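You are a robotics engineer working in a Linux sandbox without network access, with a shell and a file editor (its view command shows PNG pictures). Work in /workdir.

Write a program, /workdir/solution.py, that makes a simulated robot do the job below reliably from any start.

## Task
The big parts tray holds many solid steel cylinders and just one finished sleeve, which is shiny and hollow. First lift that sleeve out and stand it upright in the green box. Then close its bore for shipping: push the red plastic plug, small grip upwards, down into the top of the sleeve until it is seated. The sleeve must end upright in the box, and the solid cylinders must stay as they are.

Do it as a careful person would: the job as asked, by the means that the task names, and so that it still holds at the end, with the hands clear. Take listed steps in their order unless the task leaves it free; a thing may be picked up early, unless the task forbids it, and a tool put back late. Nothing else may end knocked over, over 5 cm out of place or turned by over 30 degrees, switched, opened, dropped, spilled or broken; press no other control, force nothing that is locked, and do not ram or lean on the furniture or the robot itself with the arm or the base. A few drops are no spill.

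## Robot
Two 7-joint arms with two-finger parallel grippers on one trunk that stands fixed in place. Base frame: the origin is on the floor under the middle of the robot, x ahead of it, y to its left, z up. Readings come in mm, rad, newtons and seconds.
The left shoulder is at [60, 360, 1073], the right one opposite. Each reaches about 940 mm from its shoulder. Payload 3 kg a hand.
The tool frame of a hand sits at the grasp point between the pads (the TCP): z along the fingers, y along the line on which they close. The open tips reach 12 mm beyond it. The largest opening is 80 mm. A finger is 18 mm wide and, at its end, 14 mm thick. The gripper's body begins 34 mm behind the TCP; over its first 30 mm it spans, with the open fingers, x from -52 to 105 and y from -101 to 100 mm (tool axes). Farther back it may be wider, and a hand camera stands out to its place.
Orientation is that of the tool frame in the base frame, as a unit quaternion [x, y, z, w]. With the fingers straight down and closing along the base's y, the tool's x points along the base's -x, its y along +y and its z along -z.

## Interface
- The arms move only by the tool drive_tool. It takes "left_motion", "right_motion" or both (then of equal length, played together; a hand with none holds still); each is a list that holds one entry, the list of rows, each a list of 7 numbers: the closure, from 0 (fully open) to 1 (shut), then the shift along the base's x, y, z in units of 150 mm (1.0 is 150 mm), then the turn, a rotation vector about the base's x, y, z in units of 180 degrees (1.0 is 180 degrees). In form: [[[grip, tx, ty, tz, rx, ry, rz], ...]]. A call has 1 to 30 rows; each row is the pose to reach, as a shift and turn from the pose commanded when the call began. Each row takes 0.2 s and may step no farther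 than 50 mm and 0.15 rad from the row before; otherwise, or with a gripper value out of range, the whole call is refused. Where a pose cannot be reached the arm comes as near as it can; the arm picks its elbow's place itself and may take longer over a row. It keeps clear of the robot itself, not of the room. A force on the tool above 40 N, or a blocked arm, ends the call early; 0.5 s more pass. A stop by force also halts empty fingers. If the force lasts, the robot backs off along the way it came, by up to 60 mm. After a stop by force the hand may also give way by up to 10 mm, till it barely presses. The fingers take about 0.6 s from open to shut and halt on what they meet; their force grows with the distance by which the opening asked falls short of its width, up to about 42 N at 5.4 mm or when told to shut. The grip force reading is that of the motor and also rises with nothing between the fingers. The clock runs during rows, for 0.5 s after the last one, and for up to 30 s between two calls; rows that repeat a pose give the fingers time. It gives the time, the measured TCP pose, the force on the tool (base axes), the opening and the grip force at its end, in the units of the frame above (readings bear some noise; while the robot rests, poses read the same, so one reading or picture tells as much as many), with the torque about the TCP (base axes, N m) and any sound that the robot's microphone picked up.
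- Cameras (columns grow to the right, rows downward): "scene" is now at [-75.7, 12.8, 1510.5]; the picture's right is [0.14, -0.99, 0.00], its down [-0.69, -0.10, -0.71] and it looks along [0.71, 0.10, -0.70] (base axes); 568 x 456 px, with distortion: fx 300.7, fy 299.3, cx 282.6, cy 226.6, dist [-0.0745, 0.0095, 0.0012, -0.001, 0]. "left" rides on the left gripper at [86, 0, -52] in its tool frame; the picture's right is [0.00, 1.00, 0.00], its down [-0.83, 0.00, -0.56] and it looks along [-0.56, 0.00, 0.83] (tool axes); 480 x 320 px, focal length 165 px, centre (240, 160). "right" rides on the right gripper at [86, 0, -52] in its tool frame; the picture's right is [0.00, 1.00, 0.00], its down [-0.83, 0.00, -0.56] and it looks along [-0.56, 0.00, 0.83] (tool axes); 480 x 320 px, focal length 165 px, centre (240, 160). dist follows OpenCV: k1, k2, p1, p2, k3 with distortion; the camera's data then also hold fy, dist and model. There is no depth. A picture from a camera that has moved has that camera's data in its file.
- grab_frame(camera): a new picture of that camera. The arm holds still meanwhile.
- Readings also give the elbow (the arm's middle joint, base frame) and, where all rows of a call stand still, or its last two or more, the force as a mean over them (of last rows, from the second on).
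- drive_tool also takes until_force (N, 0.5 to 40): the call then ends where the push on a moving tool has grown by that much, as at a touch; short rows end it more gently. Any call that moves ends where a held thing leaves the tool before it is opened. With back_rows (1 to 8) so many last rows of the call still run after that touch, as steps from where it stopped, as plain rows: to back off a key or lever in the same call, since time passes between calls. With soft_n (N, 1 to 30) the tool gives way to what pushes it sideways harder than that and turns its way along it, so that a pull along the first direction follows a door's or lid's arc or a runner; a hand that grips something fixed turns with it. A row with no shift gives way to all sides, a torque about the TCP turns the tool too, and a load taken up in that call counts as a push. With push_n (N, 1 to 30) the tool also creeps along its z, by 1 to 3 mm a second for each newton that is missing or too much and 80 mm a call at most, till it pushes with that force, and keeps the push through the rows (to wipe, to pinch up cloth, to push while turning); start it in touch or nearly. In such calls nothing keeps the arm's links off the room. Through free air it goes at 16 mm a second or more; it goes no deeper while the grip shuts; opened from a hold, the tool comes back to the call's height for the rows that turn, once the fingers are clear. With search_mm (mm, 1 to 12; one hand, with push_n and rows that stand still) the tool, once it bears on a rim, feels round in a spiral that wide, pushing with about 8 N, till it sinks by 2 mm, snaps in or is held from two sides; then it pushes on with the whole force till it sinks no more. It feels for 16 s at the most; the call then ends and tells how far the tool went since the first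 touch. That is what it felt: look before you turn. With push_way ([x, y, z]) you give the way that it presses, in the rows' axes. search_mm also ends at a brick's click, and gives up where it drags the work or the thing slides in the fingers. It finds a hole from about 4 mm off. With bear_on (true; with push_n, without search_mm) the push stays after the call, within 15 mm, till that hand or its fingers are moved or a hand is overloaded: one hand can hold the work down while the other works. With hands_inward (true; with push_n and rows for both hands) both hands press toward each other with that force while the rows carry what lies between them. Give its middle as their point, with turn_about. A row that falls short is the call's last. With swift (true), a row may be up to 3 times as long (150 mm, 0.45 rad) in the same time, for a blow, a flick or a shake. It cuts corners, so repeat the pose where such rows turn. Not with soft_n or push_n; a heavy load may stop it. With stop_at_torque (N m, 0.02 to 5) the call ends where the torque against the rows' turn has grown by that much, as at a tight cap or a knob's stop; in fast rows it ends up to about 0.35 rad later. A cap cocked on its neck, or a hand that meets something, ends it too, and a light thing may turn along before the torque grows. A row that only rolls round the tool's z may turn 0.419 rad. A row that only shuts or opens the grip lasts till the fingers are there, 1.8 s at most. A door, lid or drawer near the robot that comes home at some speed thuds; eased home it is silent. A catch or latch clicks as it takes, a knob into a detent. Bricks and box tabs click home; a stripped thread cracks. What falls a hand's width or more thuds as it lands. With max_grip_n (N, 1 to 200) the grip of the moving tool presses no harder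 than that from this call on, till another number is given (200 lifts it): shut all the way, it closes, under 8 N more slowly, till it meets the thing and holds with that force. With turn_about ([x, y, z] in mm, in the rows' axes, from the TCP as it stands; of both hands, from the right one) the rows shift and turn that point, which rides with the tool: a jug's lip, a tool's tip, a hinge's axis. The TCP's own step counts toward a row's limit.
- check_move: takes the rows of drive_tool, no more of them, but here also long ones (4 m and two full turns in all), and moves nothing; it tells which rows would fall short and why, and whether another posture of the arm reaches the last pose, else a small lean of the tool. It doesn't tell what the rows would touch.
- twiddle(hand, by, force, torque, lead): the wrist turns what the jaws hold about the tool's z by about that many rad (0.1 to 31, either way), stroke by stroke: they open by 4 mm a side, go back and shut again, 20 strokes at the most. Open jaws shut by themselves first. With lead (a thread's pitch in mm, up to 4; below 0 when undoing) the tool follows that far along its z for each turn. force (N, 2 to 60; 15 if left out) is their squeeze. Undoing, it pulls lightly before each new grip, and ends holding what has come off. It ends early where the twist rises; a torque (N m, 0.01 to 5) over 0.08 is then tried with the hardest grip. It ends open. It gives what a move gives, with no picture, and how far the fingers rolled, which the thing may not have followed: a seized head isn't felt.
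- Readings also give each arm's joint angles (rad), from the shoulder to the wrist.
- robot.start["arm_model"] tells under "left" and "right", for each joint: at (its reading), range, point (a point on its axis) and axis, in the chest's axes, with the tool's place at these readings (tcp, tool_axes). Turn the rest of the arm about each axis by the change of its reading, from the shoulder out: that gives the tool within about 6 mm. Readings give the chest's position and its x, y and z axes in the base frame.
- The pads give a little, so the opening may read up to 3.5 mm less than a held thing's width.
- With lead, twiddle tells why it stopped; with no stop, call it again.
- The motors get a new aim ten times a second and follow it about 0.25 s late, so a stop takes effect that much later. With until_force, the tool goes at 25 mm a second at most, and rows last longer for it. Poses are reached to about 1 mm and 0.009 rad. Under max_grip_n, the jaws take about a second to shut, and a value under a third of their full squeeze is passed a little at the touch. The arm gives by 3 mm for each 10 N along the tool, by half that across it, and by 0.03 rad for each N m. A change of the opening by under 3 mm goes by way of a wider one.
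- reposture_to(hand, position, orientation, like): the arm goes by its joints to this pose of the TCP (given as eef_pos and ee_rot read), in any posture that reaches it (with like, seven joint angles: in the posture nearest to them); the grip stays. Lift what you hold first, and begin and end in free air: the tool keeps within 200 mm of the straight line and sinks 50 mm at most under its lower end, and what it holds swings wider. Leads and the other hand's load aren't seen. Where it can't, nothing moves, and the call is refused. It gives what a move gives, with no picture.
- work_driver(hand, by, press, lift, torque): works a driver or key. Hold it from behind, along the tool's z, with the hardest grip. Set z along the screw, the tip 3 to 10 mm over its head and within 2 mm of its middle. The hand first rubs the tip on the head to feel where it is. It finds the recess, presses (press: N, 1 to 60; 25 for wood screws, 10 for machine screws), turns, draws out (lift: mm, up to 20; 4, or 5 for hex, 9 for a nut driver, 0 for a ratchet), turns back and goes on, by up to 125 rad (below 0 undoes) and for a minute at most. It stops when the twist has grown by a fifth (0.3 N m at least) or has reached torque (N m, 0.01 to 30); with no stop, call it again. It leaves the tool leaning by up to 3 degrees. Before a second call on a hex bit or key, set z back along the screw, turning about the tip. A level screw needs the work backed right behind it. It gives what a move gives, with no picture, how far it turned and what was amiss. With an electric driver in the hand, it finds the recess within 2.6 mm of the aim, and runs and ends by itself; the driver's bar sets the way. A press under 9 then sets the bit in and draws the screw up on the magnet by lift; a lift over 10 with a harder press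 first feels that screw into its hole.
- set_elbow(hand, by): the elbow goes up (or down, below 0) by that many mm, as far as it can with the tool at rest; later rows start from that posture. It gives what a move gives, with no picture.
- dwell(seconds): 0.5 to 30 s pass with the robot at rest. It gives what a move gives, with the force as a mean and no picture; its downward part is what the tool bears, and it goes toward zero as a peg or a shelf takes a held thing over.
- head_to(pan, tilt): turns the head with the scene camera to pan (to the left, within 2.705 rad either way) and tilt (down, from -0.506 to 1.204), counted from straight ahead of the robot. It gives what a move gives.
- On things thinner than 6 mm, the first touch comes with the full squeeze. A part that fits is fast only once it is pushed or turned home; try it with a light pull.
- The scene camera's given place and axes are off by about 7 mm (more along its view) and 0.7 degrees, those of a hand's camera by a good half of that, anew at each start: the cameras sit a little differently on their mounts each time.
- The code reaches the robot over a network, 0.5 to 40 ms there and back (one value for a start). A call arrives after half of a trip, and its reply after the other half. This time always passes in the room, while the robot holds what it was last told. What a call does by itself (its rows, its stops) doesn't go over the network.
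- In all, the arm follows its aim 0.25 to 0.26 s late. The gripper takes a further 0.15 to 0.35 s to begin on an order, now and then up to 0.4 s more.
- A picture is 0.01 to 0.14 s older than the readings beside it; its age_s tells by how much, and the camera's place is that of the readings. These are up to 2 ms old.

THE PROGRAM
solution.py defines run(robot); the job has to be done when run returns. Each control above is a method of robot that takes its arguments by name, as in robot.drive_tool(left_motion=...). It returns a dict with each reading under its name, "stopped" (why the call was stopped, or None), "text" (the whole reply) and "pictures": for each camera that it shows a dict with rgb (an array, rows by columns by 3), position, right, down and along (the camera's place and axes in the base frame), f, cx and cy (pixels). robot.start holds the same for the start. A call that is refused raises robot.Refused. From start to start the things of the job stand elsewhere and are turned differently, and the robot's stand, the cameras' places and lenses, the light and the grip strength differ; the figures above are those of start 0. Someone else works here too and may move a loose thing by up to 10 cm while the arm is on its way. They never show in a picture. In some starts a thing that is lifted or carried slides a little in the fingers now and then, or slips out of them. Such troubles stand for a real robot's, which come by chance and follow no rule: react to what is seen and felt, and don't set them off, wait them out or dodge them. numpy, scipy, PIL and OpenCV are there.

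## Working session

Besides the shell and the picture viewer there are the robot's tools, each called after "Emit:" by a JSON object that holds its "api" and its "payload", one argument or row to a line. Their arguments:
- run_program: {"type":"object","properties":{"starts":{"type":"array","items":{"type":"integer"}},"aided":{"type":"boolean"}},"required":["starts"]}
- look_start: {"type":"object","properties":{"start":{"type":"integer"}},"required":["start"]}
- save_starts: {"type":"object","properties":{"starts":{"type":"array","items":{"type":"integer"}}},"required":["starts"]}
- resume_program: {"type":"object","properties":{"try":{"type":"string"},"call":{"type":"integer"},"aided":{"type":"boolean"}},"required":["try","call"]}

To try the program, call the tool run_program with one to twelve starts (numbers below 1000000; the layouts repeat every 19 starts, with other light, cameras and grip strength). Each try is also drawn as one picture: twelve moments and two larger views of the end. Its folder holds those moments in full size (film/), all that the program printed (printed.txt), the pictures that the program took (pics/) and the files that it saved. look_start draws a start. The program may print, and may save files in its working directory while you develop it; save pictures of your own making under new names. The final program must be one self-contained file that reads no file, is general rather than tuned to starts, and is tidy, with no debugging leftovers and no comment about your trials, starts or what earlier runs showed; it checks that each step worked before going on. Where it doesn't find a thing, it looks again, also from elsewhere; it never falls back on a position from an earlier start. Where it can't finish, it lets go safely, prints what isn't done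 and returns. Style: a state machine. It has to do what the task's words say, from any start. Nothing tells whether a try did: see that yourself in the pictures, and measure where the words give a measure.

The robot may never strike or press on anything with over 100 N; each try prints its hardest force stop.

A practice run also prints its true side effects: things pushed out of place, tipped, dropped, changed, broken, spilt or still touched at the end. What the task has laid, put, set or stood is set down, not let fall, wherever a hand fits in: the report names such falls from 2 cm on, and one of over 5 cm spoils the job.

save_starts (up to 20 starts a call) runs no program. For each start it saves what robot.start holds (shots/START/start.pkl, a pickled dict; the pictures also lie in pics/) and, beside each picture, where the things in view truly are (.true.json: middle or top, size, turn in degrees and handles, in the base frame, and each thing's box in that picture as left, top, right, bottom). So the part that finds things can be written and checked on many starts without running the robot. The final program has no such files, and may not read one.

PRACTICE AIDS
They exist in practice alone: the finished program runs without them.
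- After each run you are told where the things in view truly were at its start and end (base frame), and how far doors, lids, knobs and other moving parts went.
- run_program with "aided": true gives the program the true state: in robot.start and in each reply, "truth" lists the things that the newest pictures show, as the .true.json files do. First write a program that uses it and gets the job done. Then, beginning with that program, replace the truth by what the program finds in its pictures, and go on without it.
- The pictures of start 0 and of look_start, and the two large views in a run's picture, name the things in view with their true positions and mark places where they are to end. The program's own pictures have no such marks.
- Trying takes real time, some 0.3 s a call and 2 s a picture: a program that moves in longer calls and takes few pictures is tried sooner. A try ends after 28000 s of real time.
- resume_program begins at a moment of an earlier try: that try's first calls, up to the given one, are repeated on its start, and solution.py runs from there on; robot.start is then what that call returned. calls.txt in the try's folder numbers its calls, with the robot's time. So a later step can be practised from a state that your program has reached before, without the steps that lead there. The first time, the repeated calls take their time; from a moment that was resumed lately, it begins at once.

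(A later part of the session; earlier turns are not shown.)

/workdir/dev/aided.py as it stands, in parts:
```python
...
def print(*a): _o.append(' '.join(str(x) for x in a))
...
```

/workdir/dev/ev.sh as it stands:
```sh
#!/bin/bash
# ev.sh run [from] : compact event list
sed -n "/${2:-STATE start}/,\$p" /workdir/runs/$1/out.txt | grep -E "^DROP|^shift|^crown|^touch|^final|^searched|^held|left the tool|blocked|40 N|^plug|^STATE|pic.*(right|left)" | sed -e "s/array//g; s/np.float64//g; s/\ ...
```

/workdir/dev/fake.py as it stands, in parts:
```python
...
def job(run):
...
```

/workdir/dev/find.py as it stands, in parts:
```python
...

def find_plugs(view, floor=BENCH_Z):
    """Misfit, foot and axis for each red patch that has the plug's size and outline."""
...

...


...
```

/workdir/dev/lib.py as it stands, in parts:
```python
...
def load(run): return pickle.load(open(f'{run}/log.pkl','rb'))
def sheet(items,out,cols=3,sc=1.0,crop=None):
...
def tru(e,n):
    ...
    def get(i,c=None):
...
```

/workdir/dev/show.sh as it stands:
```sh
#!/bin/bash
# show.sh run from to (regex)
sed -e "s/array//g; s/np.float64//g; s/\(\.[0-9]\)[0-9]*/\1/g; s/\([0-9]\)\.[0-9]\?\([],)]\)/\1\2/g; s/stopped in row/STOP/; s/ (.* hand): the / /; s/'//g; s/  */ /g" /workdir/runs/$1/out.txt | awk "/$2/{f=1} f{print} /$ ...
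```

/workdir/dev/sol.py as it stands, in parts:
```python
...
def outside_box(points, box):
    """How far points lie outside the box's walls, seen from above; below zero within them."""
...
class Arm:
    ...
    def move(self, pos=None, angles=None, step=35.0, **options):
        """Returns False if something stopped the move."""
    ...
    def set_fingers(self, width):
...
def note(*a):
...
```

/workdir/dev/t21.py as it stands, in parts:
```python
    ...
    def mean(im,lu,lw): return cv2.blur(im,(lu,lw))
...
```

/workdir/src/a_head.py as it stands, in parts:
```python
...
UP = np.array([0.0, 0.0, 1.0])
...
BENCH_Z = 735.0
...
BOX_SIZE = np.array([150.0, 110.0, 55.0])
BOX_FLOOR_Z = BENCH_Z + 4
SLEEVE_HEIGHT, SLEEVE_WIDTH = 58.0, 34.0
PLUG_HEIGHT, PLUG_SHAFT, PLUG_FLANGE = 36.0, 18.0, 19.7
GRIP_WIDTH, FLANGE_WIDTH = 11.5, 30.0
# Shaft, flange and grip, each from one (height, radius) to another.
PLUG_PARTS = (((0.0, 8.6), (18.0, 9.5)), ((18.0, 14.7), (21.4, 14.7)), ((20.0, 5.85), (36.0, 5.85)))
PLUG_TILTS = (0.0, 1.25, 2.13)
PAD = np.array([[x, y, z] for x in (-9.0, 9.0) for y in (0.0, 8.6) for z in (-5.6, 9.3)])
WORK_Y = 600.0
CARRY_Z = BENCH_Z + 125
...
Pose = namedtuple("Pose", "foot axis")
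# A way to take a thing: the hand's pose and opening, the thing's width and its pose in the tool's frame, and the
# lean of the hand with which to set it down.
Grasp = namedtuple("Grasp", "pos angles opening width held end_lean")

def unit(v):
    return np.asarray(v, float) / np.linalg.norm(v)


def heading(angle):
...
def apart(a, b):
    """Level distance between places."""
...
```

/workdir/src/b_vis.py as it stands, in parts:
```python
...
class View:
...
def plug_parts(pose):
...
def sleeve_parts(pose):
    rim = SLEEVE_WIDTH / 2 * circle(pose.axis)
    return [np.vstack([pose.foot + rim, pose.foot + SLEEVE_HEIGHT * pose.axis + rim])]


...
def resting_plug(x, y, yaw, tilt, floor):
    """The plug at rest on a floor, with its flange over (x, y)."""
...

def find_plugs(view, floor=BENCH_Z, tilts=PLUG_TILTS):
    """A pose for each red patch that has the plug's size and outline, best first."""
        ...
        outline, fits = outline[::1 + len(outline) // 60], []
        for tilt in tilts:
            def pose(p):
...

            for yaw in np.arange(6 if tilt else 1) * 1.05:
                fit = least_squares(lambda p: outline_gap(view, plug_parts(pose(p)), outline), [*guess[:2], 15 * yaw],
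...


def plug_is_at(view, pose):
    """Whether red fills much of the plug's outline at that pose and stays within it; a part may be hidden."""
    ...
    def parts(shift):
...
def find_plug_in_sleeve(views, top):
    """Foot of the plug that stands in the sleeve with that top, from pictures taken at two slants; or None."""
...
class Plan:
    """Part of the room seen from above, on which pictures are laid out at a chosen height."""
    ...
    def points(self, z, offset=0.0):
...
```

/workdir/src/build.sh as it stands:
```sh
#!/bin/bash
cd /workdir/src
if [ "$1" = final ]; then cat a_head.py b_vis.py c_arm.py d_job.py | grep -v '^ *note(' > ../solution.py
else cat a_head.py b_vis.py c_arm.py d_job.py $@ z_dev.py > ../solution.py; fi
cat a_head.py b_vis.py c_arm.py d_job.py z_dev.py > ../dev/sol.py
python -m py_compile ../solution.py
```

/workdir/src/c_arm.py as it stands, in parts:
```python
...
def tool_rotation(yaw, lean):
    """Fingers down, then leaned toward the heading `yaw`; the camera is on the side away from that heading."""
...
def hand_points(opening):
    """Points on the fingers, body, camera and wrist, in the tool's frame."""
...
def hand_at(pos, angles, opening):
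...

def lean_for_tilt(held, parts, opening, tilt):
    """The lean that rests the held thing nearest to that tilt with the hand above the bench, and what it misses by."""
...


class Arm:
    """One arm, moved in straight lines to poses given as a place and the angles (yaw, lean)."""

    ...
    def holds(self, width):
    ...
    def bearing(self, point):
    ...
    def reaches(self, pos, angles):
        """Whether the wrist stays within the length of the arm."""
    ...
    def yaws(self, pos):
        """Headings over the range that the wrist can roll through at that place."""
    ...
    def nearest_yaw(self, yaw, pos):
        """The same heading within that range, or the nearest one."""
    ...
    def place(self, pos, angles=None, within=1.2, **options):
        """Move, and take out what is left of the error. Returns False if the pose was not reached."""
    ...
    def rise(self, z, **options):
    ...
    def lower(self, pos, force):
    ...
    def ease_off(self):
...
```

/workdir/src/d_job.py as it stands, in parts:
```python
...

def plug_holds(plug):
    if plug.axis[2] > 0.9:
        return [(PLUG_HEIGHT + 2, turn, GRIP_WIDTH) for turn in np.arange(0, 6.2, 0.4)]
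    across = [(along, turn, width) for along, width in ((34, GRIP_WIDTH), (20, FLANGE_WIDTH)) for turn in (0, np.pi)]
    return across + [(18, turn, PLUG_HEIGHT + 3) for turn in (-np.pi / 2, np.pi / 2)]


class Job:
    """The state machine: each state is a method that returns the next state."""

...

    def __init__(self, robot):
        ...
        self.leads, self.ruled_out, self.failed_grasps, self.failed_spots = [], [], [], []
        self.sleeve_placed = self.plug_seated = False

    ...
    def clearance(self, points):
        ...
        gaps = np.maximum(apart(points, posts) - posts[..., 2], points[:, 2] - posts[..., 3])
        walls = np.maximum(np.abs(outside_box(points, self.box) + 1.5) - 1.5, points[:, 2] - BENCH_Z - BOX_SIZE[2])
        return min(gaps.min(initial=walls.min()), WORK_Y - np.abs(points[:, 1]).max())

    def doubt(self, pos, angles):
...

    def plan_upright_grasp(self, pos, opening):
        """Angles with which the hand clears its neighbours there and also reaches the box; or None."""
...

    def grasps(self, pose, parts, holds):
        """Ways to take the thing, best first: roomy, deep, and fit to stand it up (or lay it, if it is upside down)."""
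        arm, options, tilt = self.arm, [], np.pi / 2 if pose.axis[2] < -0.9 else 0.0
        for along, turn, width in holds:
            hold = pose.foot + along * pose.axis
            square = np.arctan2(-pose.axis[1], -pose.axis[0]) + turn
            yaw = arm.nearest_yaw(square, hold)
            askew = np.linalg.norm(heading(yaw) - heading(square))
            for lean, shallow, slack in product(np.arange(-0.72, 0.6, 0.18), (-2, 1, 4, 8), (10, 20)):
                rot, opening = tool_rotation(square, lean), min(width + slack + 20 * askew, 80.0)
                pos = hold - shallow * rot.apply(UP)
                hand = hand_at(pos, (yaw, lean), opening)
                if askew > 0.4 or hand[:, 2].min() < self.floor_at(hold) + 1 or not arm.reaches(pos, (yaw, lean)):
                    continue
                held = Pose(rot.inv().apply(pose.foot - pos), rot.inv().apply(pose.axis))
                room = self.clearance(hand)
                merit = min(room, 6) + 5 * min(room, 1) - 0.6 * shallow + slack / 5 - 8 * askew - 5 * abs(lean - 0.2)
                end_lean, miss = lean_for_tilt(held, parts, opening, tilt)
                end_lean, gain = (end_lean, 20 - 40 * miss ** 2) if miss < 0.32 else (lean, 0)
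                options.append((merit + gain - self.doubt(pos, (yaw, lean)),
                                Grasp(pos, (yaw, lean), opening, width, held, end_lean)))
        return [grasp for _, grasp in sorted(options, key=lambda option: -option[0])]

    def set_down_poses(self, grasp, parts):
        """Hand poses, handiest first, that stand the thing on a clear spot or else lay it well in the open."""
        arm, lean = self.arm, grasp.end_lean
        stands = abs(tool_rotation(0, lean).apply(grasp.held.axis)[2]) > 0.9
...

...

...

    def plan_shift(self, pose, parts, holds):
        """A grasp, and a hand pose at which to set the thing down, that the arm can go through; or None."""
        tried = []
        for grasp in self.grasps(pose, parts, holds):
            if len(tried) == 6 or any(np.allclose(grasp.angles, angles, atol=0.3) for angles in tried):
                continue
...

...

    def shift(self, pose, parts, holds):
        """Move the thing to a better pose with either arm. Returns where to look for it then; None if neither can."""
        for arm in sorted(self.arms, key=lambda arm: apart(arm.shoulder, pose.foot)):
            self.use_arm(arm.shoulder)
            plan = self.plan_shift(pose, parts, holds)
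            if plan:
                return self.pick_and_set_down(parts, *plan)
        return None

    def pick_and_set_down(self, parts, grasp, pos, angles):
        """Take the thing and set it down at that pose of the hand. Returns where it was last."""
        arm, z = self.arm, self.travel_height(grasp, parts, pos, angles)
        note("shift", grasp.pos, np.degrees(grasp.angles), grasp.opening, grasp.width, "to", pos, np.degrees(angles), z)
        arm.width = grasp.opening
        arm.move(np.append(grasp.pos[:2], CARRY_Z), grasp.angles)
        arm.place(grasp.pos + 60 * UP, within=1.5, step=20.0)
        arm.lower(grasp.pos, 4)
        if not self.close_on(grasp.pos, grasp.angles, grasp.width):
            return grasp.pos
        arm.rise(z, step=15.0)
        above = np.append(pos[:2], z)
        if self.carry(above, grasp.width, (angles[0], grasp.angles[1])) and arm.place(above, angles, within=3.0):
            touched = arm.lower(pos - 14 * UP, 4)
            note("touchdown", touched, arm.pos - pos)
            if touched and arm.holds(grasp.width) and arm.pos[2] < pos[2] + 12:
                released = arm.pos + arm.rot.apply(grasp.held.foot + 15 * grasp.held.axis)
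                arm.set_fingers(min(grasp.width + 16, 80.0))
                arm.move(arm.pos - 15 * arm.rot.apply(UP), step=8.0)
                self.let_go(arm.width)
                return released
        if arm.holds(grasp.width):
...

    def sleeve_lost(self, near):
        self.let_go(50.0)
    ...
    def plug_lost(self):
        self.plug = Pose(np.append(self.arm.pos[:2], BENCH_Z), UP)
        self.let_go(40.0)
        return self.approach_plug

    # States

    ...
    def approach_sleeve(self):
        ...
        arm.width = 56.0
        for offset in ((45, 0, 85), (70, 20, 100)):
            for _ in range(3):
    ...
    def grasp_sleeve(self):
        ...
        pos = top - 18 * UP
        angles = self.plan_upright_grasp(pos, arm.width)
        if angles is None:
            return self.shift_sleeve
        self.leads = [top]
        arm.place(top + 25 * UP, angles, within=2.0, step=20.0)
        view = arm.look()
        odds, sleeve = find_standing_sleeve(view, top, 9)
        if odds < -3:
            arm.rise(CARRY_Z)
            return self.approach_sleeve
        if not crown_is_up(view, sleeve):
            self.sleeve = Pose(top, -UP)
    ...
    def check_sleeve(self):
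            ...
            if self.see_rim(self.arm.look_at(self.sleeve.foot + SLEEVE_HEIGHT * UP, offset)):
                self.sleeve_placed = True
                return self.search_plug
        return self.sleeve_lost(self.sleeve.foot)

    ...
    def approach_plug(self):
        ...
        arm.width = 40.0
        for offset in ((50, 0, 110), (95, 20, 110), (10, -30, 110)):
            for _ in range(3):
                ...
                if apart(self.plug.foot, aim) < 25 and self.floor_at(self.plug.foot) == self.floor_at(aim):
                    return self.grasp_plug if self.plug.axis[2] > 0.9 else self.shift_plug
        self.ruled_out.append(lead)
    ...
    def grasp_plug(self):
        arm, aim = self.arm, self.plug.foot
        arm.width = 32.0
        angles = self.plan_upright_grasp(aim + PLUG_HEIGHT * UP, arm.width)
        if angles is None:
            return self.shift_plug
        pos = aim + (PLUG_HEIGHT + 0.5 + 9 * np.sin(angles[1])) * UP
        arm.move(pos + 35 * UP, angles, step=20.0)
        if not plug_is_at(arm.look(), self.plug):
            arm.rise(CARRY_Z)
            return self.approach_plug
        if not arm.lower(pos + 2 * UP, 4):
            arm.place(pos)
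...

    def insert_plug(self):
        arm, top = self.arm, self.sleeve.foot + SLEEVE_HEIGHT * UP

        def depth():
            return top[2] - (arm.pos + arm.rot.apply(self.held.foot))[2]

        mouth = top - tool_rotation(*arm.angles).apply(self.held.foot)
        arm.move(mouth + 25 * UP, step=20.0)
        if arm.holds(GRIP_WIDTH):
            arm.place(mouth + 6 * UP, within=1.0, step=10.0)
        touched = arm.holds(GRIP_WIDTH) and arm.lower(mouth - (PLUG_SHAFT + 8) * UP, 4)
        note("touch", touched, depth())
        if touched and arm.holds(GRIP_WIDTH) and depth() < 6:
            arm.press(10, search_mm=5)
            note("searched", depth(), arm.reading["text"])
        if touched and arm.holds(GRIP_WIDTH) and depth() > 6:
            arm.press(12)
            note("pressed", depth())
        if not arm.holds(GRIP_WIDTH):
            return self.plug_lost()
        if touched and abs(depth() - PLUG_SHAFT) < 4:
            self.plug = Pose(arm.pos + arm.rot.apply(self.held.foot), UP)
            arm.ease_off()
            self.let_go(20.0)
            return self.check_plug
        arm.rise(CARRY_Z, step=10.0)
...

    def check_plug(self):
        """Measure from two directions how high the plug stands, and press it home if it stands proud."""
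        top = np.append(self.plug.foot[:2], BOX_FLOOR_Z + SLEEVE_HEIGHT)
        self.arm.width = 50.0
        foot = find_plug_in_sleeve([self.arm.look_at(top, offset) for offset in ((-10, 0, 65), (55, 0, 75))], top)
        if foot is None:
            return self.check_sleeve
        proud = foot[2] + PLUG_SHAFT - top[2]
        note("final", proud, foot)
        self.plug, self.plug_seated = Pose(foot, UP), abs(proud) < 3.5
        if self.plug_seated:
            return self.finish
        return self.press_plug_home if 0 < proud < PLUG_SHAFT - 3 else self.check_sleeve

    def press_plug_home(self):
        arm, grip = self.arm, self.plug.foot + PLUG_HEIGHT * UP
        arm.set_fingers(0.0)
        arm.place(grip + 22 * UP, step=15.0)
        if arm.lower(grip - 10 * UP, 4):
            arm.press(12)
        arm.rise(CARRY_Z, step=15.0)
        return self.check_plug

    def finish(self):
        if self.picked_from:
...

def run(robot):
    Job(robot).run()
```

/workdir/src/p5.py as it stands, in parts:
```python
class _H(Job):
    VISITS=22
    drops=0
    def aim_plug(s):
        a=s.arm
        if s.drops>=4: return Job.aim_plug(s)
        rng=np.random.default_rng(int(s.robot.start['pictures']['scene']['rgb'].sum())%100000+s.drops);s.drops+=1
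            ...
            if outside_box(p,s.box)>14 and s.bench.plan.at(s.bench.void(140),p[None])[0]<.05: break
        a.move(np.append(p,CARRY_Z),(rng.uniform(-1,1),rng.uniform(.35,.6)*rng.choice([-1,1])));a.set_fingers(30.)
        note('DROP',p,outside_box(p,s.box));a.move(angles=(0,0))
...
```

View /tmp/a.png

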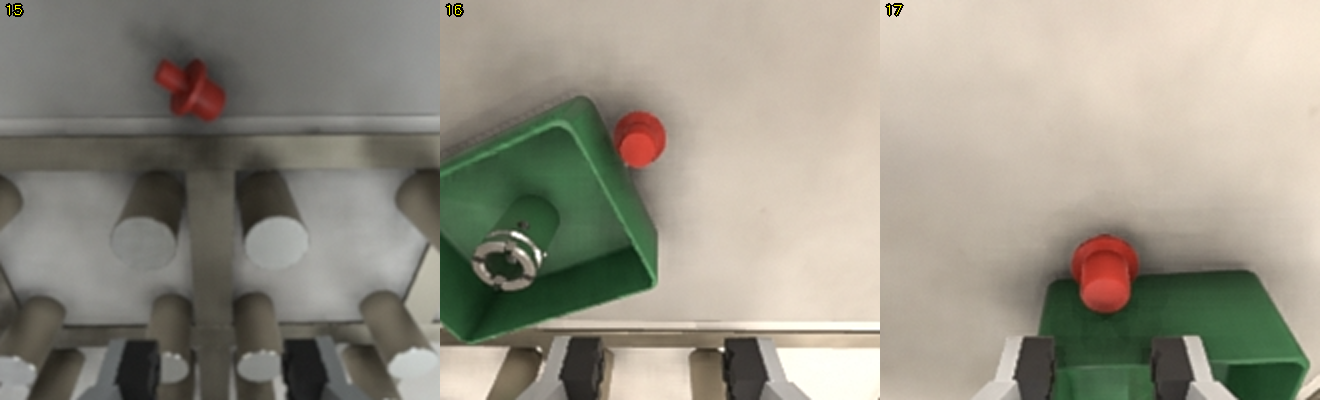

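```bash
cd /workdir; python - <<'E'
p='src/c_arm.py';s=open(p).read()
old=s[s.index('def lean_for_tilt('):s.index('class Arm:')]
new='''def righting_lean(held, body, opening, lean):
    """The lean, with the hand above the bench, that stands the held body up or else lays it down; and its worth."""
    leans = np.append(np.arange(-1.22, 0.75, 0.03), lean)
    ups = np.array([-np.sin(leans), 0 * leans, -np.cos(leans)])
    free = (hand_points(opening) @ ups).min(axis=0) > (body @ ups).min(axis=0) + 4
    tilts = np.arccos(np.clip(held.axis @ ups, -1, 1))
    for goal, worth in ((0.0, 20), (1.4, 12)):
        misses = np.where(free, np.abs(tilts - goal), np.pi)
        if misses.min() < 0.32 and goal < tilts[-1] - 0.4:
            return leans[misses.argmin()], worth - 40 * misses.min() ** 2
    return lean, 0


'''
s=s.replace(old,new);open(p,'w').write(s)
p='src/a_head.py';s=open(p).read()
s=s.replace("PLUG_TILTS = (0.0, 1.25, 2.13)","PLUG_TILTS = (0.0, 1.25, 2.13, np.pi)")
s=s.replace("GRIP_WIDTH, FLANGE_WIDTH = 11.5, 30.0","GRIP_WIDTH, FLANGE_WIDTH, SHAFT_WIDTH = 11.5, 30.0, 18.5");open(p,'w').write(s)
p='src/b_vis.py';s=open(p).read()
s=s.replace("def find_plugs(view, floor=BENCH_Z, tilts=PLUG_TILTS):","def find_plugs(view, floor=BENCH_Z):").replace("for tilt in tilts:","for tilt in PLUG_TILTS:")
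s=s.replace("np.arange(6 if tilt else 1)","np.arange(6 if np.sin(tilt) > 0.1 else 1)");open(p,'w').write(s)
p='src/d_job.py';s=open(p).read()
old=s[s.index('def plug_holds('):s.index('class Job:')]
new='''def plug_holds(plug):
    places = ((34, GRIP_WIDTH), (38, GRIP_WIDTH), (20, FLANGE_WIDTH), (2, SHAFT_WIDTH))
    if abs(plug.axis[2]) > 0.9:
        return [(along, turn, width) for along, width in places for turn in np.arange(0, 6.2, 0.4)]
    across = [(along, turn, width) for along, width in places for turn in (0, np.pi)]
    return across + [(18, turn, PLUG_HEIGHT + 3) for turn in (-np.pi / 2, np.pi / 2)]


'''
s=s.replace(old,new)
old=s[s.index('    def grasps(self'):s.index('    def set_down_poses(')]
new='''    def grasps(self, pose, parts, holds):
        """Ways to take the thing, best first: roomy, deep, and fit to bring it nearer to upright."""
        arm, options = self.arm, []
        for along, turn, width in holds:
            hold = pose.foot + along * pose.axis
            square = np.arctan2(-pose.axis[1], -pose.axis[0]) + turn
            yaw = arm.nearest_yaw(square, hold)
            askew = np.linalg.norm(heading(yaw) - heading(square))
            for lean, shallow, slack in product(np.arange(-0.72, 0.6, 0.18), (-2, 1, 4, 8), (10, 20)):
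                rot, opening = tool_rotation(square, lean), min(width + slack + 20 * askew, 80.0)
                pos = hold - shallow * rot.apply(UP)
                hand = hand_at(pos, (yaw, lean), opening)
                if askew > 0.4 or hand[:, 2].min() < self.floor_at(hold) + 1 or not arm.reaches(pos, (yaw, lean)):
                    continue
                held = Pose(rot.inv().apply(pose.foot - pos), rot.inv().apply(pose.axis))
                body = np.vstack(parts(held))
                between_fingers = body[(np.abs(body[:, 0]) < 11) & (body[:, 2] < 13)]
                if np.any(np.abs(between_fingers[:, 1]) > width / 2 + 2):
                    continue
                room, (end_lean, worth) = self.clearance(hand), righting_lean(held, body, opening, lean)
                merit = worth + min(room, 6) + 5 * min(room, 1) - 0.6 * shallow + slack / 5
                merit -= 8 * askew + 5 * abs(lean - 0.2) + self.doubt(pos, (yaw, lean))
                options.append((merit, Grasp(pos, (yaw, lean), opening, width, held, end_lean)))
        return [grasp for _, grasp in sorted(options, key=lambda option: -option[0])]

'''
s=s.replace(old,new)
s=s.replace("for offset in ((45, 0, 85), (70, 20, 100)):","for offset in np.roll([(45, 0, 85), (70, 20, 100)], len(self.failed_grasps), axis=0):")
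s=s.replace("for offset in ((50, 0, 110), (95, 20, 110), (10, -30, 110)):","for offset in np.roll([(50, 0, 110), (-5, -30, 90), (95, 20, 110)], len(self.failed_grasps), axis=0):")
s=s.replace('''        if not plug_is_at(arm.look(), self.plug):
            arm.rise(CARRY_Z)
''','''        if not plug_is_at(arm.look(), self.plug):
            self.failed_grasps.append((pos, angles))
            arm.rise(CARRY_Z)
''')
s=s.replace('''        if odds < -3:
            arm.rise(CARRY_Z)
''','''        if odds < -3:
            self.failed_grasps.append((pos, angles))
            arm.rise(CARRY_Z)
''')
open(p,'w').write(s)
E
src/build.sh p5.py; cat > dev/t35.py <<'E'
from fake import *
import time
n=0;bad=0;G=[]
for run in sorted(sum((glob.glob('/workdir/runs/'+p+'*') for p in sys.argv[1:]),[])):
    try: L,get=views(run)
    except Exception: continue
    k=0
    for i,e in enumerate(L):
        if e['tag']!='approach_plug' or k>5: continue
        t=tru(e,'bore plug')
        if not t: continue
        k+=1;v=get(i);P=[p for p in sol.find_plugs(v) if sol.apart(p.foot,t['centre'])<50]
        tilt=np.degrees(np.arccos(P[0].axis[2])) if P else -99;n+=1
        if abs(tilt-t['tilt'])>15: bad+=1;print(run[-11:],i,t['tilt'],round(tilt))
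print(n,bad)
E
python dev/t35.py 012 018 019 021
```

```text
/021_start2 16 180 0
43 1
```

```bash
cd /workdir; python - <<'E'
p='src/p5.py';s=open(p).read()
s=s.replace("s.drops>=4","s.drops>=5").replace("VISITS=22","VISITS=26")
s=s.replace("        a.move(np.append(p,CARRY_Z),(rng","""        if s.drops>2:
            for _ in range(999):
                p=s.box[:2]+rng.uniform(-70,70,2)
                if outside_box(p,s.box)<-16 and apart(p,s.box)>30: break
            a.move(np.append(p,CARRY_Z),(0,rng.uniform(0,.2)));a.set_fingers(30.);note('DROP',p,outside_box(p,s.box));return s.plug_lost()
        a.move(np.append(p,CARRY_Z),(rng""")
open(p,'w').write(s)
E
src/build.sh p5.py
```

```text
(no output)
```

Emit:
{"api": "run_program", "payload": {
  "starts": [2,19,28],
  "aided": true
}}

```text
start 2: the program ran to its end; ended at 410 s after 265 calls; force stops 0; side effects: none; picture: runs/022_start2/film.png
truly, at the start (base frame, mm): turned sleeve middle [647.0, -375.0, 769.0], turned 153.0 degrees; pass box top [502.0, 143.0, 739.0], turned -68.0 degrees; bore plug middle [380.0, 322.0, 753.0], turned 10.0 degrees; sleeve bore top [647.0, -375.0, 780.0], turned 69.0 degrees; steel blank middle [667.0, 169.0, 765.0], turned 123.0 degrees; steel blank middle [667.0, 277.0, 765.0], turned -68.0 degrees; steel blank middle [666.0, 99.0, 765.0], turned 153.0 degrees; steel blank middle [774.0, 168.0, 765.0], turned -58.0 degrees; steel blank middle [774.0, 277.0, 765.0], turned -100.0 degrees; steel blank middle [775.0, 99.0, 765.0], turned -33.0 degrees; parts box middle [502.0, 143.0, 762.0], turned -68.0 degrees; steel blank middle [840.0, 169.0, 765.0], turned 119.0 degrees; steel blank middle [840.0, 276.0, 765.0], turned 49.0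 degrees; steel blank middle [841.0, 99.0, 765.0], turned -144.0 degrees; steel blank middle [666.0, -11.0, 765.0], turned -166.0 degrees; steel blank middle [775.0, -10.0, 765.0], turned 91.0 degrees
truly, at the end (base frame, mm): turned sleeve middle [508.0, 144.0, 768.0], turned 154.0 degrees; pass box top [505.0, 142.0, 739.0], turned -67.0 degrees; bore plug middle [544.0, 106.0, 757.0], turned -107.0 degrees; sleeve bore top [508.0, 144.0, 779.0], turned 70.0 degrees; steel blank middle [667.0, 277.0, 765.0], turned -68.0 degrees; parts scale middle [735.0, 630.0, 744.0], turned -90.0 degrees; parts box middle [505.0, 142.0, 762.0], turned -67.0 degrees; steel blank middle [774.0, 277.0, 765.0], turned -100.0 degrees; steel blank middle [667.0, 169.0, 765.0], turned 123.0 degrees
truly, parts that move: parts scale tare button slides from 0 (shut) to 2 (open) mm: -0 at the start, -0 to -0 on the way, -0 at the end
Stopping: the step approach_plug keeps failing.
Not done: the plug is not seated in the sleeve.

start 19: the program ran to its end; ended at 463 s after 339 calls; force stops 0; side effects: none; picture: runs/022_start19/film.png
truly, at the start (base frame, mm): turned sleeve middle [690.0, -233.0, 769.0], turned -88.0 degrees; pass box top [529.0, 46.0, 739.0], turned 106.0 degrees; bore plug middle [351.0, 190.0, 753.0], turned 3.0 degrees; sleeve bore top [690.0, -233.0, 780.0], turned -172.0 degrees; steel blank middle [667.0, 169.0, 765.0], turned 123.0 degrees; steel blank middle [666.0, 99.0, 765.0], turned 153.0 degrees; parts box middle [529.0, 46.0, 762.0], turned 106.0 degrees; steel blank middle [667.0, 277.0, 765.0], turned -68.0 degrees; steel blank middle [666.0, -10.0, 765.0], turned -166.0 degrees; steel blank middle [774.0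, 169.0, 765.0], turned -58.0 degrees; steel blank middle [775.0, 99.0, 765.0], turned -33.0 degrees; steel blank middle [774.0, 278.0, 765.0], turned -100.0 degrees; steel blank middle [667.0, -79.0, 765.0], turned 84.0 degrees; steel blank middle [775.0, -10.0, 765.0], turned 91.0 degrees; steel blank middle [840.0, 170.0, 765.0], turned 119.0 degrees; steel blank middle [841.0, 99.0, 765.0], turned -144.0 degrees
truly, at the end (base frame, mm): turned sleeve middle [530.0, 46.0, 768.0], turned -88.0 degrees; pass box top [530.0, 45.0, 739.0], turned 106.0 degrees; bore plug middle [504.0, 23.0, 753.0], turned 75.0 degrees; sleeve bore top [530.0, 46.0, 779.0], turned -171.0 degrees; steel blank middle [667.0, 277.0, 765.0], turned -68.0 degrees; parts scale middle [735.0, 630.0, 744.0], turned -90.0 degrees; steel blank middle [774.0, 278.0, 765.0], turned -100.0 degrees; steel blank middle [841.0, -367.0, 765.0], turned -89.0 degrees; steel blank middle [842.0, -437.0, 765.0], turned -33.0 degrees; steel blank middle [667.0, 169.0, 765.0], turned 123.0 degrees
truly, parts that move: parts scale tare button slides from 0 (shut) to 2 (open) mm: -0 at the start, -0 to -0 on the way, -0 at the end
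Stopping: the step approach_plug keeps failing.
Not done: the plug is not seated in the sleeve.

start 28: the program ran to its end; ended at 575 s after 372 calls; force stops 0; side effects: none; picture: runs/022_start28/film.png
truly, at the start (base frame, mm): turned sleeve middle [680.0, -146.0, 764.0], turned 131.0 degrees; pass box top [512.0, 91.0, 739.0], turned -123.0 degrees; bore plug middle [421.0, 215.0, 753.0], turned -164.0 degrees; sleeve bore top [680.0, -146.0, 775.0], turned 47.0 degrees; steel blank middle [667.0, -79.0, 765.0], turned 84.0 degrees; steel blank middle [667.0, 277.0, 765.0], turned -68.0 degrees; steel blank middle [841.0, -260.0, 765.0], turned 130.0 degrees; steel blank middle [667.0, 169.0, 765.0], turned 123.0 degrees; steel blank middle [842.0, -189.0, 765.0], turned 5.0 degrees; steel blank middle [775.0, -81.0, 765.0], turned 173.0 degrees; steel blank middle [774.0, 277.0, 765.0], turned -100.0 degrees; steel blank middle [841.0, -367.0, 765.0], turned -89.0 degrees; steel blank middle [774.0, 168.0, 765.0], turned -58.0 degrees; steel blank middle [666.0, 99.0, 765.0], turned 153.0 degrees; steel blank middle [666.0, -11.0, 765.0], turned -166.0 degrees; steel blank middle [841.0, -80.0, 765.0], turned -32.0 degrees
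truly, at the end (base frame, mm): turned sleeve middle [506.0, 95.0, 768.0], turned 161.0 degrees; pass box top [504.0, 95.0, 739.0], turned -122.0 degrees; bore plug middle [543.0, 86.0, 753.0], turned 137.0 degrees; sleeve bore top [506.0, 95.0, 779.0], turned 78.0 degrees; steel blank middle [667.0, 277.0, 765.0], turned -68.0 degrees; parts scale middle [735.0, 630.0, 744.0], turned -90.0 degrees; steel blank middle [774.0, 277.0, 765.0], turned -100.0 degrees; steel blank middle [841.0, -367.0, 765.0], turned -89.0 degrees; steel blank middle [841.0, -438.0, 765.0], turned -33.0 degrees
truly, parts that move: parts scale tare button slides from 0 (shut) to 2 (open) mm: -0 at the start, -0 to -0 on the way, -0 at the end
Stopping: the step approach_plug keeps failing.
Not done: the plug is not seated in the sleeve.
```

```bash
cd /workdir; for s in 2 19 28; do echo "== $s"; dev/ev.sh 022_start$s 'STATE aim_plug' | sed 's/| pic [0-9]* [a-z]* plug/T/g; s/approach_plug/A/; s/shift_plug: |shift/S/; s/grasp_plug/G/;s/aim_plug: |//' | sed -E 's/^A: .*(T [^T]*)$/A \1/' | head -24 | cut -c1-100; done
```

```text
== 2

DROP 435 208 14
A T 397 311 749 72 |plug 386 296 743 0.5 0.7 0.3
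S 408 325 753 -127 10 31 11 to 441 320 772 -153 -61 792 |touchdown True 0.0 0.0 -0.6
A T 440 320 753 0 |plug 439 320 735 0. 0. 1.
G: T 440 320 753 0
DROP 445 266 63
A T 407 305 749 121 |plug 417 294 759 -0.6 0.6 -0.5
S 404 307 752 -44 20 50 30 to 437 302 753 -53 -21 773 |touchdown True 0.0 -0.0 0.1
A T 442 302 749 72 |plug 451 288 743 -0.5 0.7 0.3
S 432 317 753 -56 10 31 11 to 441 320 772 -153 -61 860 |touchdown True -1.2 0.0 -0.7
A T 438 320 753 0 |plug 437 319 735 0. 0. 1.
G: T 438 320 753 0
DROP 540 104 -28
A T 540 106 757 0 |plug 539 106 739 0. 0. 1.
G: T 540 106 757 0
A T 540 106 757 0 |plug 540 106 739 0. 0. 1.
G: T 540 106 757 0
A T 540 106 757 0 |plug 541 105 739 0. 0. 1.
G: T 540 106 757 0
A T 540 106 757 0 |plug 540 106 739 0. 0. 1.
G: T 540 106 757 0
A T 541 106 757 0 |plug 540 106 739 0. 0. 1.
G: T 541 106 757 0
== 19

DROP 410 101 45
A T 375 105 749 72 |plug 391 104 743 -0.9 0.0 0.3
S 355 107 753 -5.7 10 31 11 to 419 158 772 80 -61 792 |touchdown True -0.4 0.2 0.6
A T 419 160 753 0 |plug 418 159 735 0. 0. 1.
G: T 419 160 753 0
DROP 460 121 19
A T 430 286 749 72 |plug 
search_plug:
A T 430 286 749 72 |plug 422 302 743 0.4 -0.8 0.3
S 438 270 753 96 10 38 11 to 438 279 772 20 -61 792 |touchdown True -0.2 0.4 6.2
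A T 441 284 753 0 |plug 440 284 735 0. 0. 1.
G: T 441 284 753 0
DROP 512 67 -45
A T 504 24 753 121 |plug 489 30 763 0.7 -0.3 -0.5
S 490 29 766 -25 -0. 38 18 to 486 213 754 -117 28 860
A T 504 24 753 121 |plug 488 29 763 0.7 -0.2 -0.5
S 502 22 757 69 20 59 39 to 477 198 753 -39 20 860
A T 504 24 753 121 |plug 510 35 747 0.0 -0.9 0.3
S 513 -1.7 763 -84 -20 31 11 to 420 39 776 -34 41 860
A T 504 24 753 121 |plug 489 30 763 0.7 -0.3 -0.5
S 502 22 761 -115 -10 59 39 to 482 199 757 -65 -10 860
A T 504 23 753 121 |plug 489 29 763 0.7 -0.3 -0.5
S 489 29 765 -20 20 38 18 to 485 211 761 -117 20 860
== 28

DROP 405 180 86
A T 418 188 753 0 |plug 418 188 735 0. 0. 1.
G: T 418 188 753 0
DROP 444 155 39
A T 452 151 749 72 |plug 466 140 743 -0.7 0.5 0.3
S 437 161 753 -35 10 31 11 to 421 160 772 -176 -61 860 |touchdown True -0.4 0.1 -1.2
A T 419 160 753 0 |plug 418 159 735 0. 0. 1.
G: T 419 160 753 0
DROP 534 139 -23
A T 549 83 753 72 |plug 535 72 747 0.7 0.5 0.3
S 565 92 757 -146 10 21 11 to 421 160 772 -176 -61 860
A T 549 83 753 72 |plug 534 73 747 0.8 0.4 0.3
S 567 93 766 31 -20 21 11 to 538 240 779 -32 41 860
A T 549 83 753 72 |plug 534 73 747 0.8 0.4 0.3
S 565 92 760 -149 30 31 11 to 540 240 773 44 -40 860
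A T 549 83 753 72 |plug 535 73 747 0.7 0.5 0.3
S 565 92 757 -146 10 21 11 to 421 160 772 -176 -61 860
A T 549 83 753 72 |plug 534 73 747 0.8 0.4 0.3
S 551 84 761 -148 10 50 30 to 413 159 759 -176 -57 860
A T 549 83 753 72 |plug 534 73 747 0.8 0.4 0.3
S 552 84 761 30 -20 40 30 to 417 159 763 3.5 33 860
A T 549 83 753 72 |plug 534 73 747 0.8 0.5 0.3
S 554 85 760 -147 30 50 30 to 414 159 761 -176 -40 860
```

```bash
cd /workdir; dev/show.sh 022_start2 'DROP .540' 'xxxx' 110 | grep -v "pic\|^plug\|STATE" | sed -n 3,16p; dev/show.sh 022_start28 'DROP .534' 'xxxx' 110 | grep -v "pic\|^plug\|STATE" | sed -n 5,12p; python - <<'E'
import sys;sys.path.insert(0,'dev')
from lib import *
o=[]
for s,k in ((2,-1),(19,-6),(28,-9)):
    L=load(f'runs/022_start{s}');I=[i for i,e in enumerate(L) if e['tag']=='approach_plug'];i=I[k]
    o.append((s,L[i]['pictures'][L[i]['cam']]['rgb']))
sheet(o,'/tmp/a.png',cols=3,sc=1.4,crop=(80,0,400,250))
E
```

```text
 230.2 l [590, 106, 882] [-0, -0, -0] F [-0, 0, 0] op 39.8 
 232.1 l [539, 105, 808] [-14, -0, -0] F [-0, 0, 0] op 32.0 
 233.7 l [540, 104, 802] [-15, -0, -0] F [0, 0, 0] op 31.9 {until_force: 4} STOP 5 force on the tool changed b
 235.2 l [540, 104, 802] [-14, -0, -0] F [0, -0, 0] op 31.9 
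 236.5 l [539, 105, 860] [-14, 0, 0] F [1, 0, 0] op 32.0 
 238.0 l [634, 87, 881] [0, -0, 0] F [0, 0, 0] op 39.7 
 240.1 l [542, 105, 814] [-14, -12, -0] F [-0, 0, -0] op 31.9 
 241.7 l [540, 105, 802] [-14, -12, -0] F [-0, 0, 1] op 31.9 {until_force: 4} STOP 5 force on the tool changed
 243.3 l [540, 105, 802] [-14, -12, -0] F [0, 0, 1] op 31.8 
 244.6 l [541, 104, 859] [-14, -12, -0] F [0, -0, -0] op 31.9 
 246.1 l [534, 137, 861] [-0, -0, -0] F [0, 0, 0] op 39.7 
 247.8 l [540, 106, 810] [14, 0, 0] F [0, -0, -0] op 31.9 
 249.3 l [541, 105, 802] [14, 0, 0] F [-0, 0, 1] op 31.8 {until_force: 4} STOP 5 force on the tool changed by 
 250.9 l [541, 105, 802] [14, 0, 0] F [-0, 0, 0] op 31.9 
shift [565.2 92.5 757] [-146.7 10] 21.5 11.5 to [421.7 160.1 772] [-176.9 -61] 860.0
 166.8 l [566, 91, 860] [-140, -10, 0] F [-0, 0, 0] op 21.8 
 168.0 l [564, 92, 860] [-147, -10, 0] F [-0, 0, 0] op 21.8 
 169.3 l [565, 91, 816] [-147, -10, -0] F [-0, 0, -0] op 21.8 
 171.2 l [565, 93, 803] [-147, -10, -0] F [-0, 0, 0] op 21.8 {until_force: 4} STOP 7 force on the tool changed
 172.8 l [565, 93, 803] [-147, -10, -0] F [0, 0, -0] op 21.8 
 174.1 l [565, 93, 859] [-147, -10, -0] F [0, -0, 0] op 21.8 
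 179.2 l [656, 73, 880] [-6, -1, 0] F [-0, -1, -0] op 39.8 
```

View /tmp/a.png

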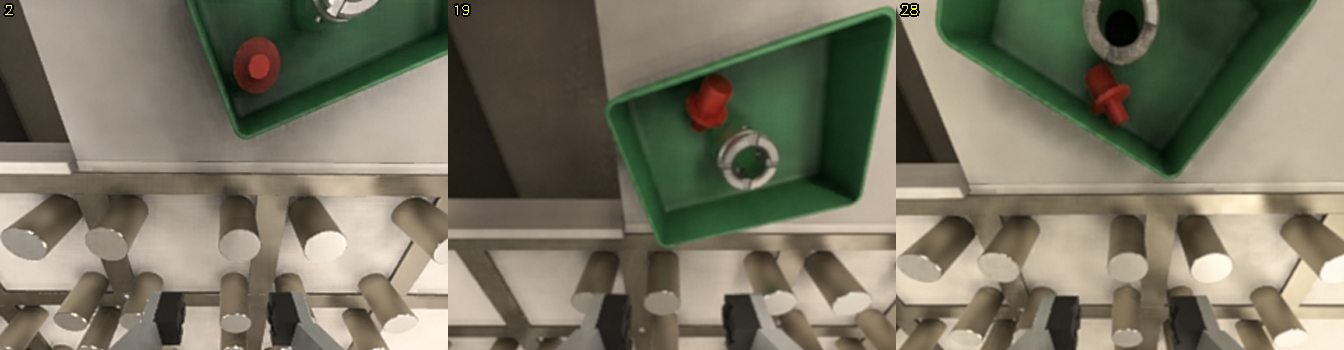

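```bash
cd /workdir; python - <<'E'
p='src/a_head.py';s=open(p).read()
old=s[s.index('# A way to take a thing'):s.index('def unit(')]
s=s.replace(old,'''# A way to take a thing: the hand's pose, its opening and the room that it has there, the thing's width and its pose
# in the tool's frame, and the lean of the hand with which to set it down.
Grasp = namedtuple("Grasp", "pos angles opening room width held end_lean")


''');open(p,'w').write(s)
p='src/b_vis.py';s=open(p).read()
s=s.replace("    return [np.vstack([pose.foot + rim, pose.foot + SLEEVE_HEIGHT * pose.axis + rim])]","    return [np.vstack([pose.foot + height * pose.axis + rim for height in np.linspace(0, SLEEVE_HEIGHT, 5)])]")
open(p,'w').write(s)
p='src/d_job.py';s=open(p).read()
s=s.replace('''        walls = np.maximum(np.abs(outside_box(points, self.box) + 1.5) - 1.5, points[:, 2] - BENCH_Z - BOX_SIZE[2])
        return min(gaps.min(initial=walls.min()), WORK_Y - np.abs(points[:, 1]).max())
''','''        outside, over = outside_box(points, self.box), points[:, 2] - BENCH_Z - BOX_SIZE[2]
        walls = max(np.maximum(outside, over).min(), np.maximum(-outside - BOX_WALL, over).min())
        return min(gaps.min(initial=walls), WORK_Y - np.abs(points[:, 1]).max())
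''')
old=s[s.index('    def plan_upright_grasp('):s.index('    def set_down_poses(')]
new='''    def plan_upright_grasp(self, pos, width):
        """Angles and opening with which the hand clears its neighbours there and also reaches the box; or None."""
        arm, goal = self.arm, np.append(self.box[:2], pos[2])
        options = []
        for *angles, slack in product(np.linspace(-1.5, 1.5, 13), np.arange(0, 0.4, 0.07), (9, 21)):
            if arm.reaches(pos, angles) and arm.reaches(goal, (arm.bearing(goal), angles[1])):
                room = self.clearance(hand_at(pos, angles, width + slack))
                merit = min(room, 12) + slack - 2 * abs(angles[0]) - 25 * angles[1] - self.doubt(pos, angles)
                if room > 1:
                    options.append((merit + 3 * min(room, 4), angles, width + slack))
        return max(options)[1:] if options else None

    def grasps(self, pose, parts, holds):
        """Ways to take the thing, best first: roomy, deep, and fit to bring it nearer to upright."""
        arm, options = self.arm, []
        for along, turn, width in holds:
            hold = pose.foot + along * pose.axis
            square = np.arctan2(-pose.axis[1], -pose.axis[0]) + turn
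            yaw = arm.nearest_yaw(square, hold)
            askew = np.linalg.norm(heading(yaw) - heading(square))
            for lean, shallow in product(np.arange(-0.72, 0.6, 0.18), (-2, 1, 4, 7, 13, 19)):
                rot, angles = tool_rotation(square, lean), (yaw, lean)
                pos = hold - shallow * rot.apply(UP)
                held = Pose(rot.inv().apply(pose.foot - pos), rot.inv().apply(pose.axis))
                body = np.vstack(parts(held))
                if askew > 0.4 or not pads_meet(body, width) or not arm.reaches(pos, angles):
                    continue
                end_lean, worth = righting_lean(held, body, width + 16, lean)
                worth -= 0.6 * shallow + 8 * askew + 5 * abs(lean - 0.2) + self.doubt(pos, angles)
                for slack in (8, 20):
                    opening = min(width + slack + 20 * askew, 80.0)
                    hand = hand_at(pos, angles, opening)
                    room = self.clearance(hand)
                    if hand[:, 2].min() > self.floor_at(hold) + 1:
                        options.append((worth + min(room, 6) + 2 * min(room, 2) + slack / 5,
                                        Grasp(pos, angles, opening, room, width, held, end_lean)))
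        return [grasp for _, grasp in sorted(options, key=lambda option: -option[0])]

    def plan_drag(self, body, grasps):
        """The least shift of the body along the bench after which one of the grasps has room; or None."""
        hands = [hand_at(grasp.pos, grasp.angles, grasp.opening) for grasp in grasps if abs(grasp.angles[1]) < 0.1]
        for way in sorted(Plan((0, 0), 50, 10).points(0.0).reshape(-1, 3), key=np.linalg.norm):
            if self.clearance(body + way) > 0 and any(self.clearance(hand + way) > 4 for hand in hands):
                return way
        return None

'''
s=s.replace(old,new)
s=s.replace('''    def plan_shift(self, pose, parts, holds):
        """A grasp, and a hand pose at which to set the thing down, that the arm can go through; or None."""
        tried = []
        for grasp in self.grasps(pose, parts, holds):
''','''    def plan_shift(self, grasps, parts):
        """A grasp, and a hand pose at which to set the thing down, that the arm can go through; or None."""
        tried = []
        for grasp in grasps:
''')
old=s[s.index('    def shift(self'):s.index('    def pick_and_set_down(')]
new='''    def shift(self, pose, parts, holds):
        """Move the thing to a better pose with either arm. Returns where to look for it then; None if neither can."""
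        body = np.vstack(parts(pose))
        for arm in sorted(self.arms, key=lambda arm: apart(arm.shoulder, pose.foot)):
            self.use_arm(arm.shoulder)
            grasps = self.grasps(pose, parts, holds)
            plan = self.plan_shift([grasp for grasp in grasps if grasp.room > 0 and not self.doubt(*grasp[:2])], parts)
            if plan:
                return self.pick_and_set_down(parts, *plan)
            way = self.plan_drag(body, grasps)
            if way is not None:
                return self.drag(body[body[:, 2] > body[:, 2].max() - 1].mean(axis=0), way)
        return None

    def drag(self, top, way):
        """Draw a thing along the bench with the shut fingertips on its top. Returns where it should be then."""
        arm, pos = self.arm, top + 12 * UP
        yaw = max(arm.yaws(pos)[3:10], key=lambda yaw: self.clearance(hand_at(pos, (yaw, 0), 0)))
        lean = next((lean for lean in (0.0, 0.15) if arm.reaches(pos, (yaw, lean))), 0.3)
        note("drag", top, way, yaw, lean)
        arm.width = 0.0
        arm.move(np.append(pos[:2], CARRY_Z), (yaw, lean))
        arm.place(pos + 35 * UP, step=20.0)
        if arm.lower(pos - 6 * UP, 2) and arm.pos[2] < pos[2] + 8:
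            arm.move(arm.pos + way, step=4.0, until_force=6)
        self.failed_grasps = []
        self.let_go(0.0)
        return top + way

'''
s=s.replace(old,new)
s=s.replace('''        angles = self.plan_upright_grasp(pos, arm.width)
        if angles is None:
            return self.shift_sleeve
        self.leads = [top]
''','''        plan = self.plan_upright_grasp(pos, SLEEVE_WIDTH)
        if plan is None:
            return self.shift_sleeve
        angles, arm.width = plan
        self.leads = [top]
''')
s=s.replace('''        arm.width = 32.0
        angles = self.plan_upright_grasp(aim + PLUG_HEIGHT * UP, arm.width)
        if angles is None:
            return self.shift_plug
''','''        plan = self.plan_upright_grasp(aim + PLUG_HEIGHT * UP, GRIP_WIDTH)
        if plan is None:
            return self.shift_plug
        angles, arm.width = plan
''')
s=s.replace('''        self.let_go(40.0)
        return self.approach_plug

''','''        self.let_go(40.0)
        return self.check_plug if outside_box(self.plug.foot, self.box) < 0 else self.approach_plug

''')
old=s[s.index("    def check_plug(self):"):s.index("    def finish(self):")]
new='''    def check_plug(self):
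        """Measure from two directions whether the plug stands in the sleeve, and how high."""
        top = self.sleeve.foot + SLEEVE_HEIGHT * UP
        self.arm.width = 50.0
        foot = find_plug_in_sleeve([self.arm.look_at(top, offset) for offset in ((-10, 0, 65), (55, 0, 75))], top)
        note("final", foot)
        pressed, self.plug_pressed = self.plug_pressed, False
        if foot is None or not -PLUG_SHAFT - 3.5 < foot[2] - top[2] < 2:
            return self.check_sleeve
        self.plug = Pose(foot, UP)
        self.plug_seated = pressed and foot[2] - top[2] < -PLUG_SHAFT + 3.5
        return self.finish if self.plug_seated else self.press_plug_home

    def press_plug_home(self):
        """Take the plug by its grip where it stands in the sleeve, and push it down."""
        arm, pos = self.arm, self.plug.foot + PLUG_HEIGHT * UP
        arm.width = 28.0
        arm.place(pos + 30 * UP, step=15.0)
        arm.lower(pos, 4)
        if self.close_on(pos, arm.angles, GRIP_WIDTH):
            self.seat_plug()
        return self.check_plug

'''
s=s.replace(old,new)
old=s[s.index("    def insert_plug(self):"):s.index("    def check_plug(self):")]
new='''    def insert_plug(self):
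        arm, top = self.arm, self.sleeve.foot + SLEEVE_HEIGHT * UP

        def depth():
            return top[2] - (arm.pos + arm.rot.apply(self.held.foot))[2]

        mouth = top - tool_rotation(*arm.angles).apply(self.held.foot)
        if apart(arm.pos, mouth) > 15:
            arm.move(mouth + 25 * UP, step=20.0)
        if arm.holds(GRIP_WIDTH):
            arm.place(mouth + 6 * UP, within=1.0, step=10.0)
        touched = arm.holds(GRIP_WIDTH) and arm.lower(mouth - (PLUG_SHAFT + 8) * UP, 4)
        note("touch", touched, depth())
        if touched and arm.holds(GRIP_WIDTH) and depth() < 6:
            arm.press(10, search_mm=5)
            note("searched", depth(), arm.reading["text"])
        if not arm.holds(GRIP_WIDTH):
            return self.plug_lost()
        if touched and 6 < depth() < PLUG_SHAFT + 5:
            self.seat_plug()
            return self.check_plug
        arm.rise(CARRY_Z, step=10.0)
        return self.aim_plug

'''
s=s.replace(old,new)
s=s.replace('''    def sleeve_lost(self, near):''','''    def seat_plug(self):
        """Push the held plug home, and let it go."""
        self.plug_pressed = self.arm.press(12) and self.arm.holds(GRIP_WIDTH)
        self.arm.ease_off()
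        self.let_go(20.0)

    def sleeve_lost(self, near):''')
s=s.replace("self.sleeve_placed = self.plug_seated = False","self.sleeve_placed = self.plug_pressed = self.plug_seated = False")
s=s.replace('''                self.sleeve_placed = True
                return self.search_plug
''','''                known, self.sleeve_placed = self.sleeve_placed, True
                return self.approach_plug if known else self.search_plug
''')
open(p,'w').write(s)
p='src/c_arm.py';s=open(p).read()
s=s.replace('''def righting_lean(''','''def pads_meet(body, width):
    """Whether the pads, and nothing else of the fingers, meet the body (in the tool's frame) at that width."""
    reach = np.abs(body[:, 1]) * (np.abs(body[:, 0]) < 11)
    return (reach * (body[:, 2] < 7)).max() > width / 2 - 2 and (reach * (body[:, 2] < 13)).max() < width / 2 + 2


def righting_lean(''');open(p,'w').write(s)
p='src/a_head.py';s=open(p).read()
s=s.replace("BOX_FLOOR_Z = BENCH_Z + 4","BOX_WALL, BOX_FLOOR_Z = 3.0, BENCH_Z + 4");open(p,'w').write(s)
p='src/p5.py';s=open(p).read()
s=s.replace("if s.drops>2:","if s.drops>0:").replace("s.drops>=5","s.drops>=3").replace("VISITS=26","VISITS=16")
s=s.replace("def run(robot)","""    def insert_plug(s):
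        if s.drops==3: s.drops=4;s.arm.set_fingers(20.);note('DROP above');return s.plug_lost()
        return Job.insert_plug(s)
def run(robot)""")
open(p,'w').write(s)
E
src/build.sh p5.py; cat > dev/t36.py <<'E'
from fake import *
import time
j,R,L=job('/workdir/runs/022_start28');j.sleeve_placed=True;j.sleeve=sol.Pose(np.append(j.box[:2],739),sol.UP);j.arm=j.arms[0]
rng=np.random.default_rng(1);from collections import Counter;C=Counter();t=time.time()
while sum(C.values())<40:
    tilt=rng.choice([0,1.25,1.25,1.25,2.13]);p=sol.resting_plug(*(j.box[:2]+rng.uniform(-70,70,2)),rng.uniform(0,6.3),tilt,739)
    b=np.vstack(sol.plug_parts(p))
    if not 0<j.clearance(b)<8 or sol.outside_box(p.foot,j.box)>0: continue
    if tilt==0 and j.plan_upright_grasp(p.foot+36*sol.UP,11.5): C[0,'direct']+=1;continue
    G=j.grasps(p,sol.plug_parts,sol.plug_holds(p))
    if any(g.room>0 for g in G): C[tilt,'grasp']+=1;continue
    w=j.plan_drag(b,G);C[tilt,'none' if w is None else 'drag %d'%(np.linalg.norm(w)//15*15)]+=1
print(sorted(C.items()),time.time()-t)
E
python dev/t36.py
```

```text
[((0, 'direct'), 3), ((np.float64(0.0), 'drag 0'), 1), ((np.float64(0.0), 'grasp'), 2), ((np.float64(1.25), 'drag 30'), 3), ((np.float64(1.25), 'drag 45'), 10), ((np.float64(1.25), 'drag 60'), 3), ((np.float64(1.25), 'grasp'), 4), ((np.float64(1.25), 'none'), 5), ((np.float64(2.13), 'drag 0'), 1), ((np.float64(2.13), 'drag 30'), 2), ((np.float64(2.13), 'drag 45'), 4), ((np.float64(2.13), 'grasp'), 1), ((np.float64(2.13), 'none'), 1)] 16.69339656829834
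```

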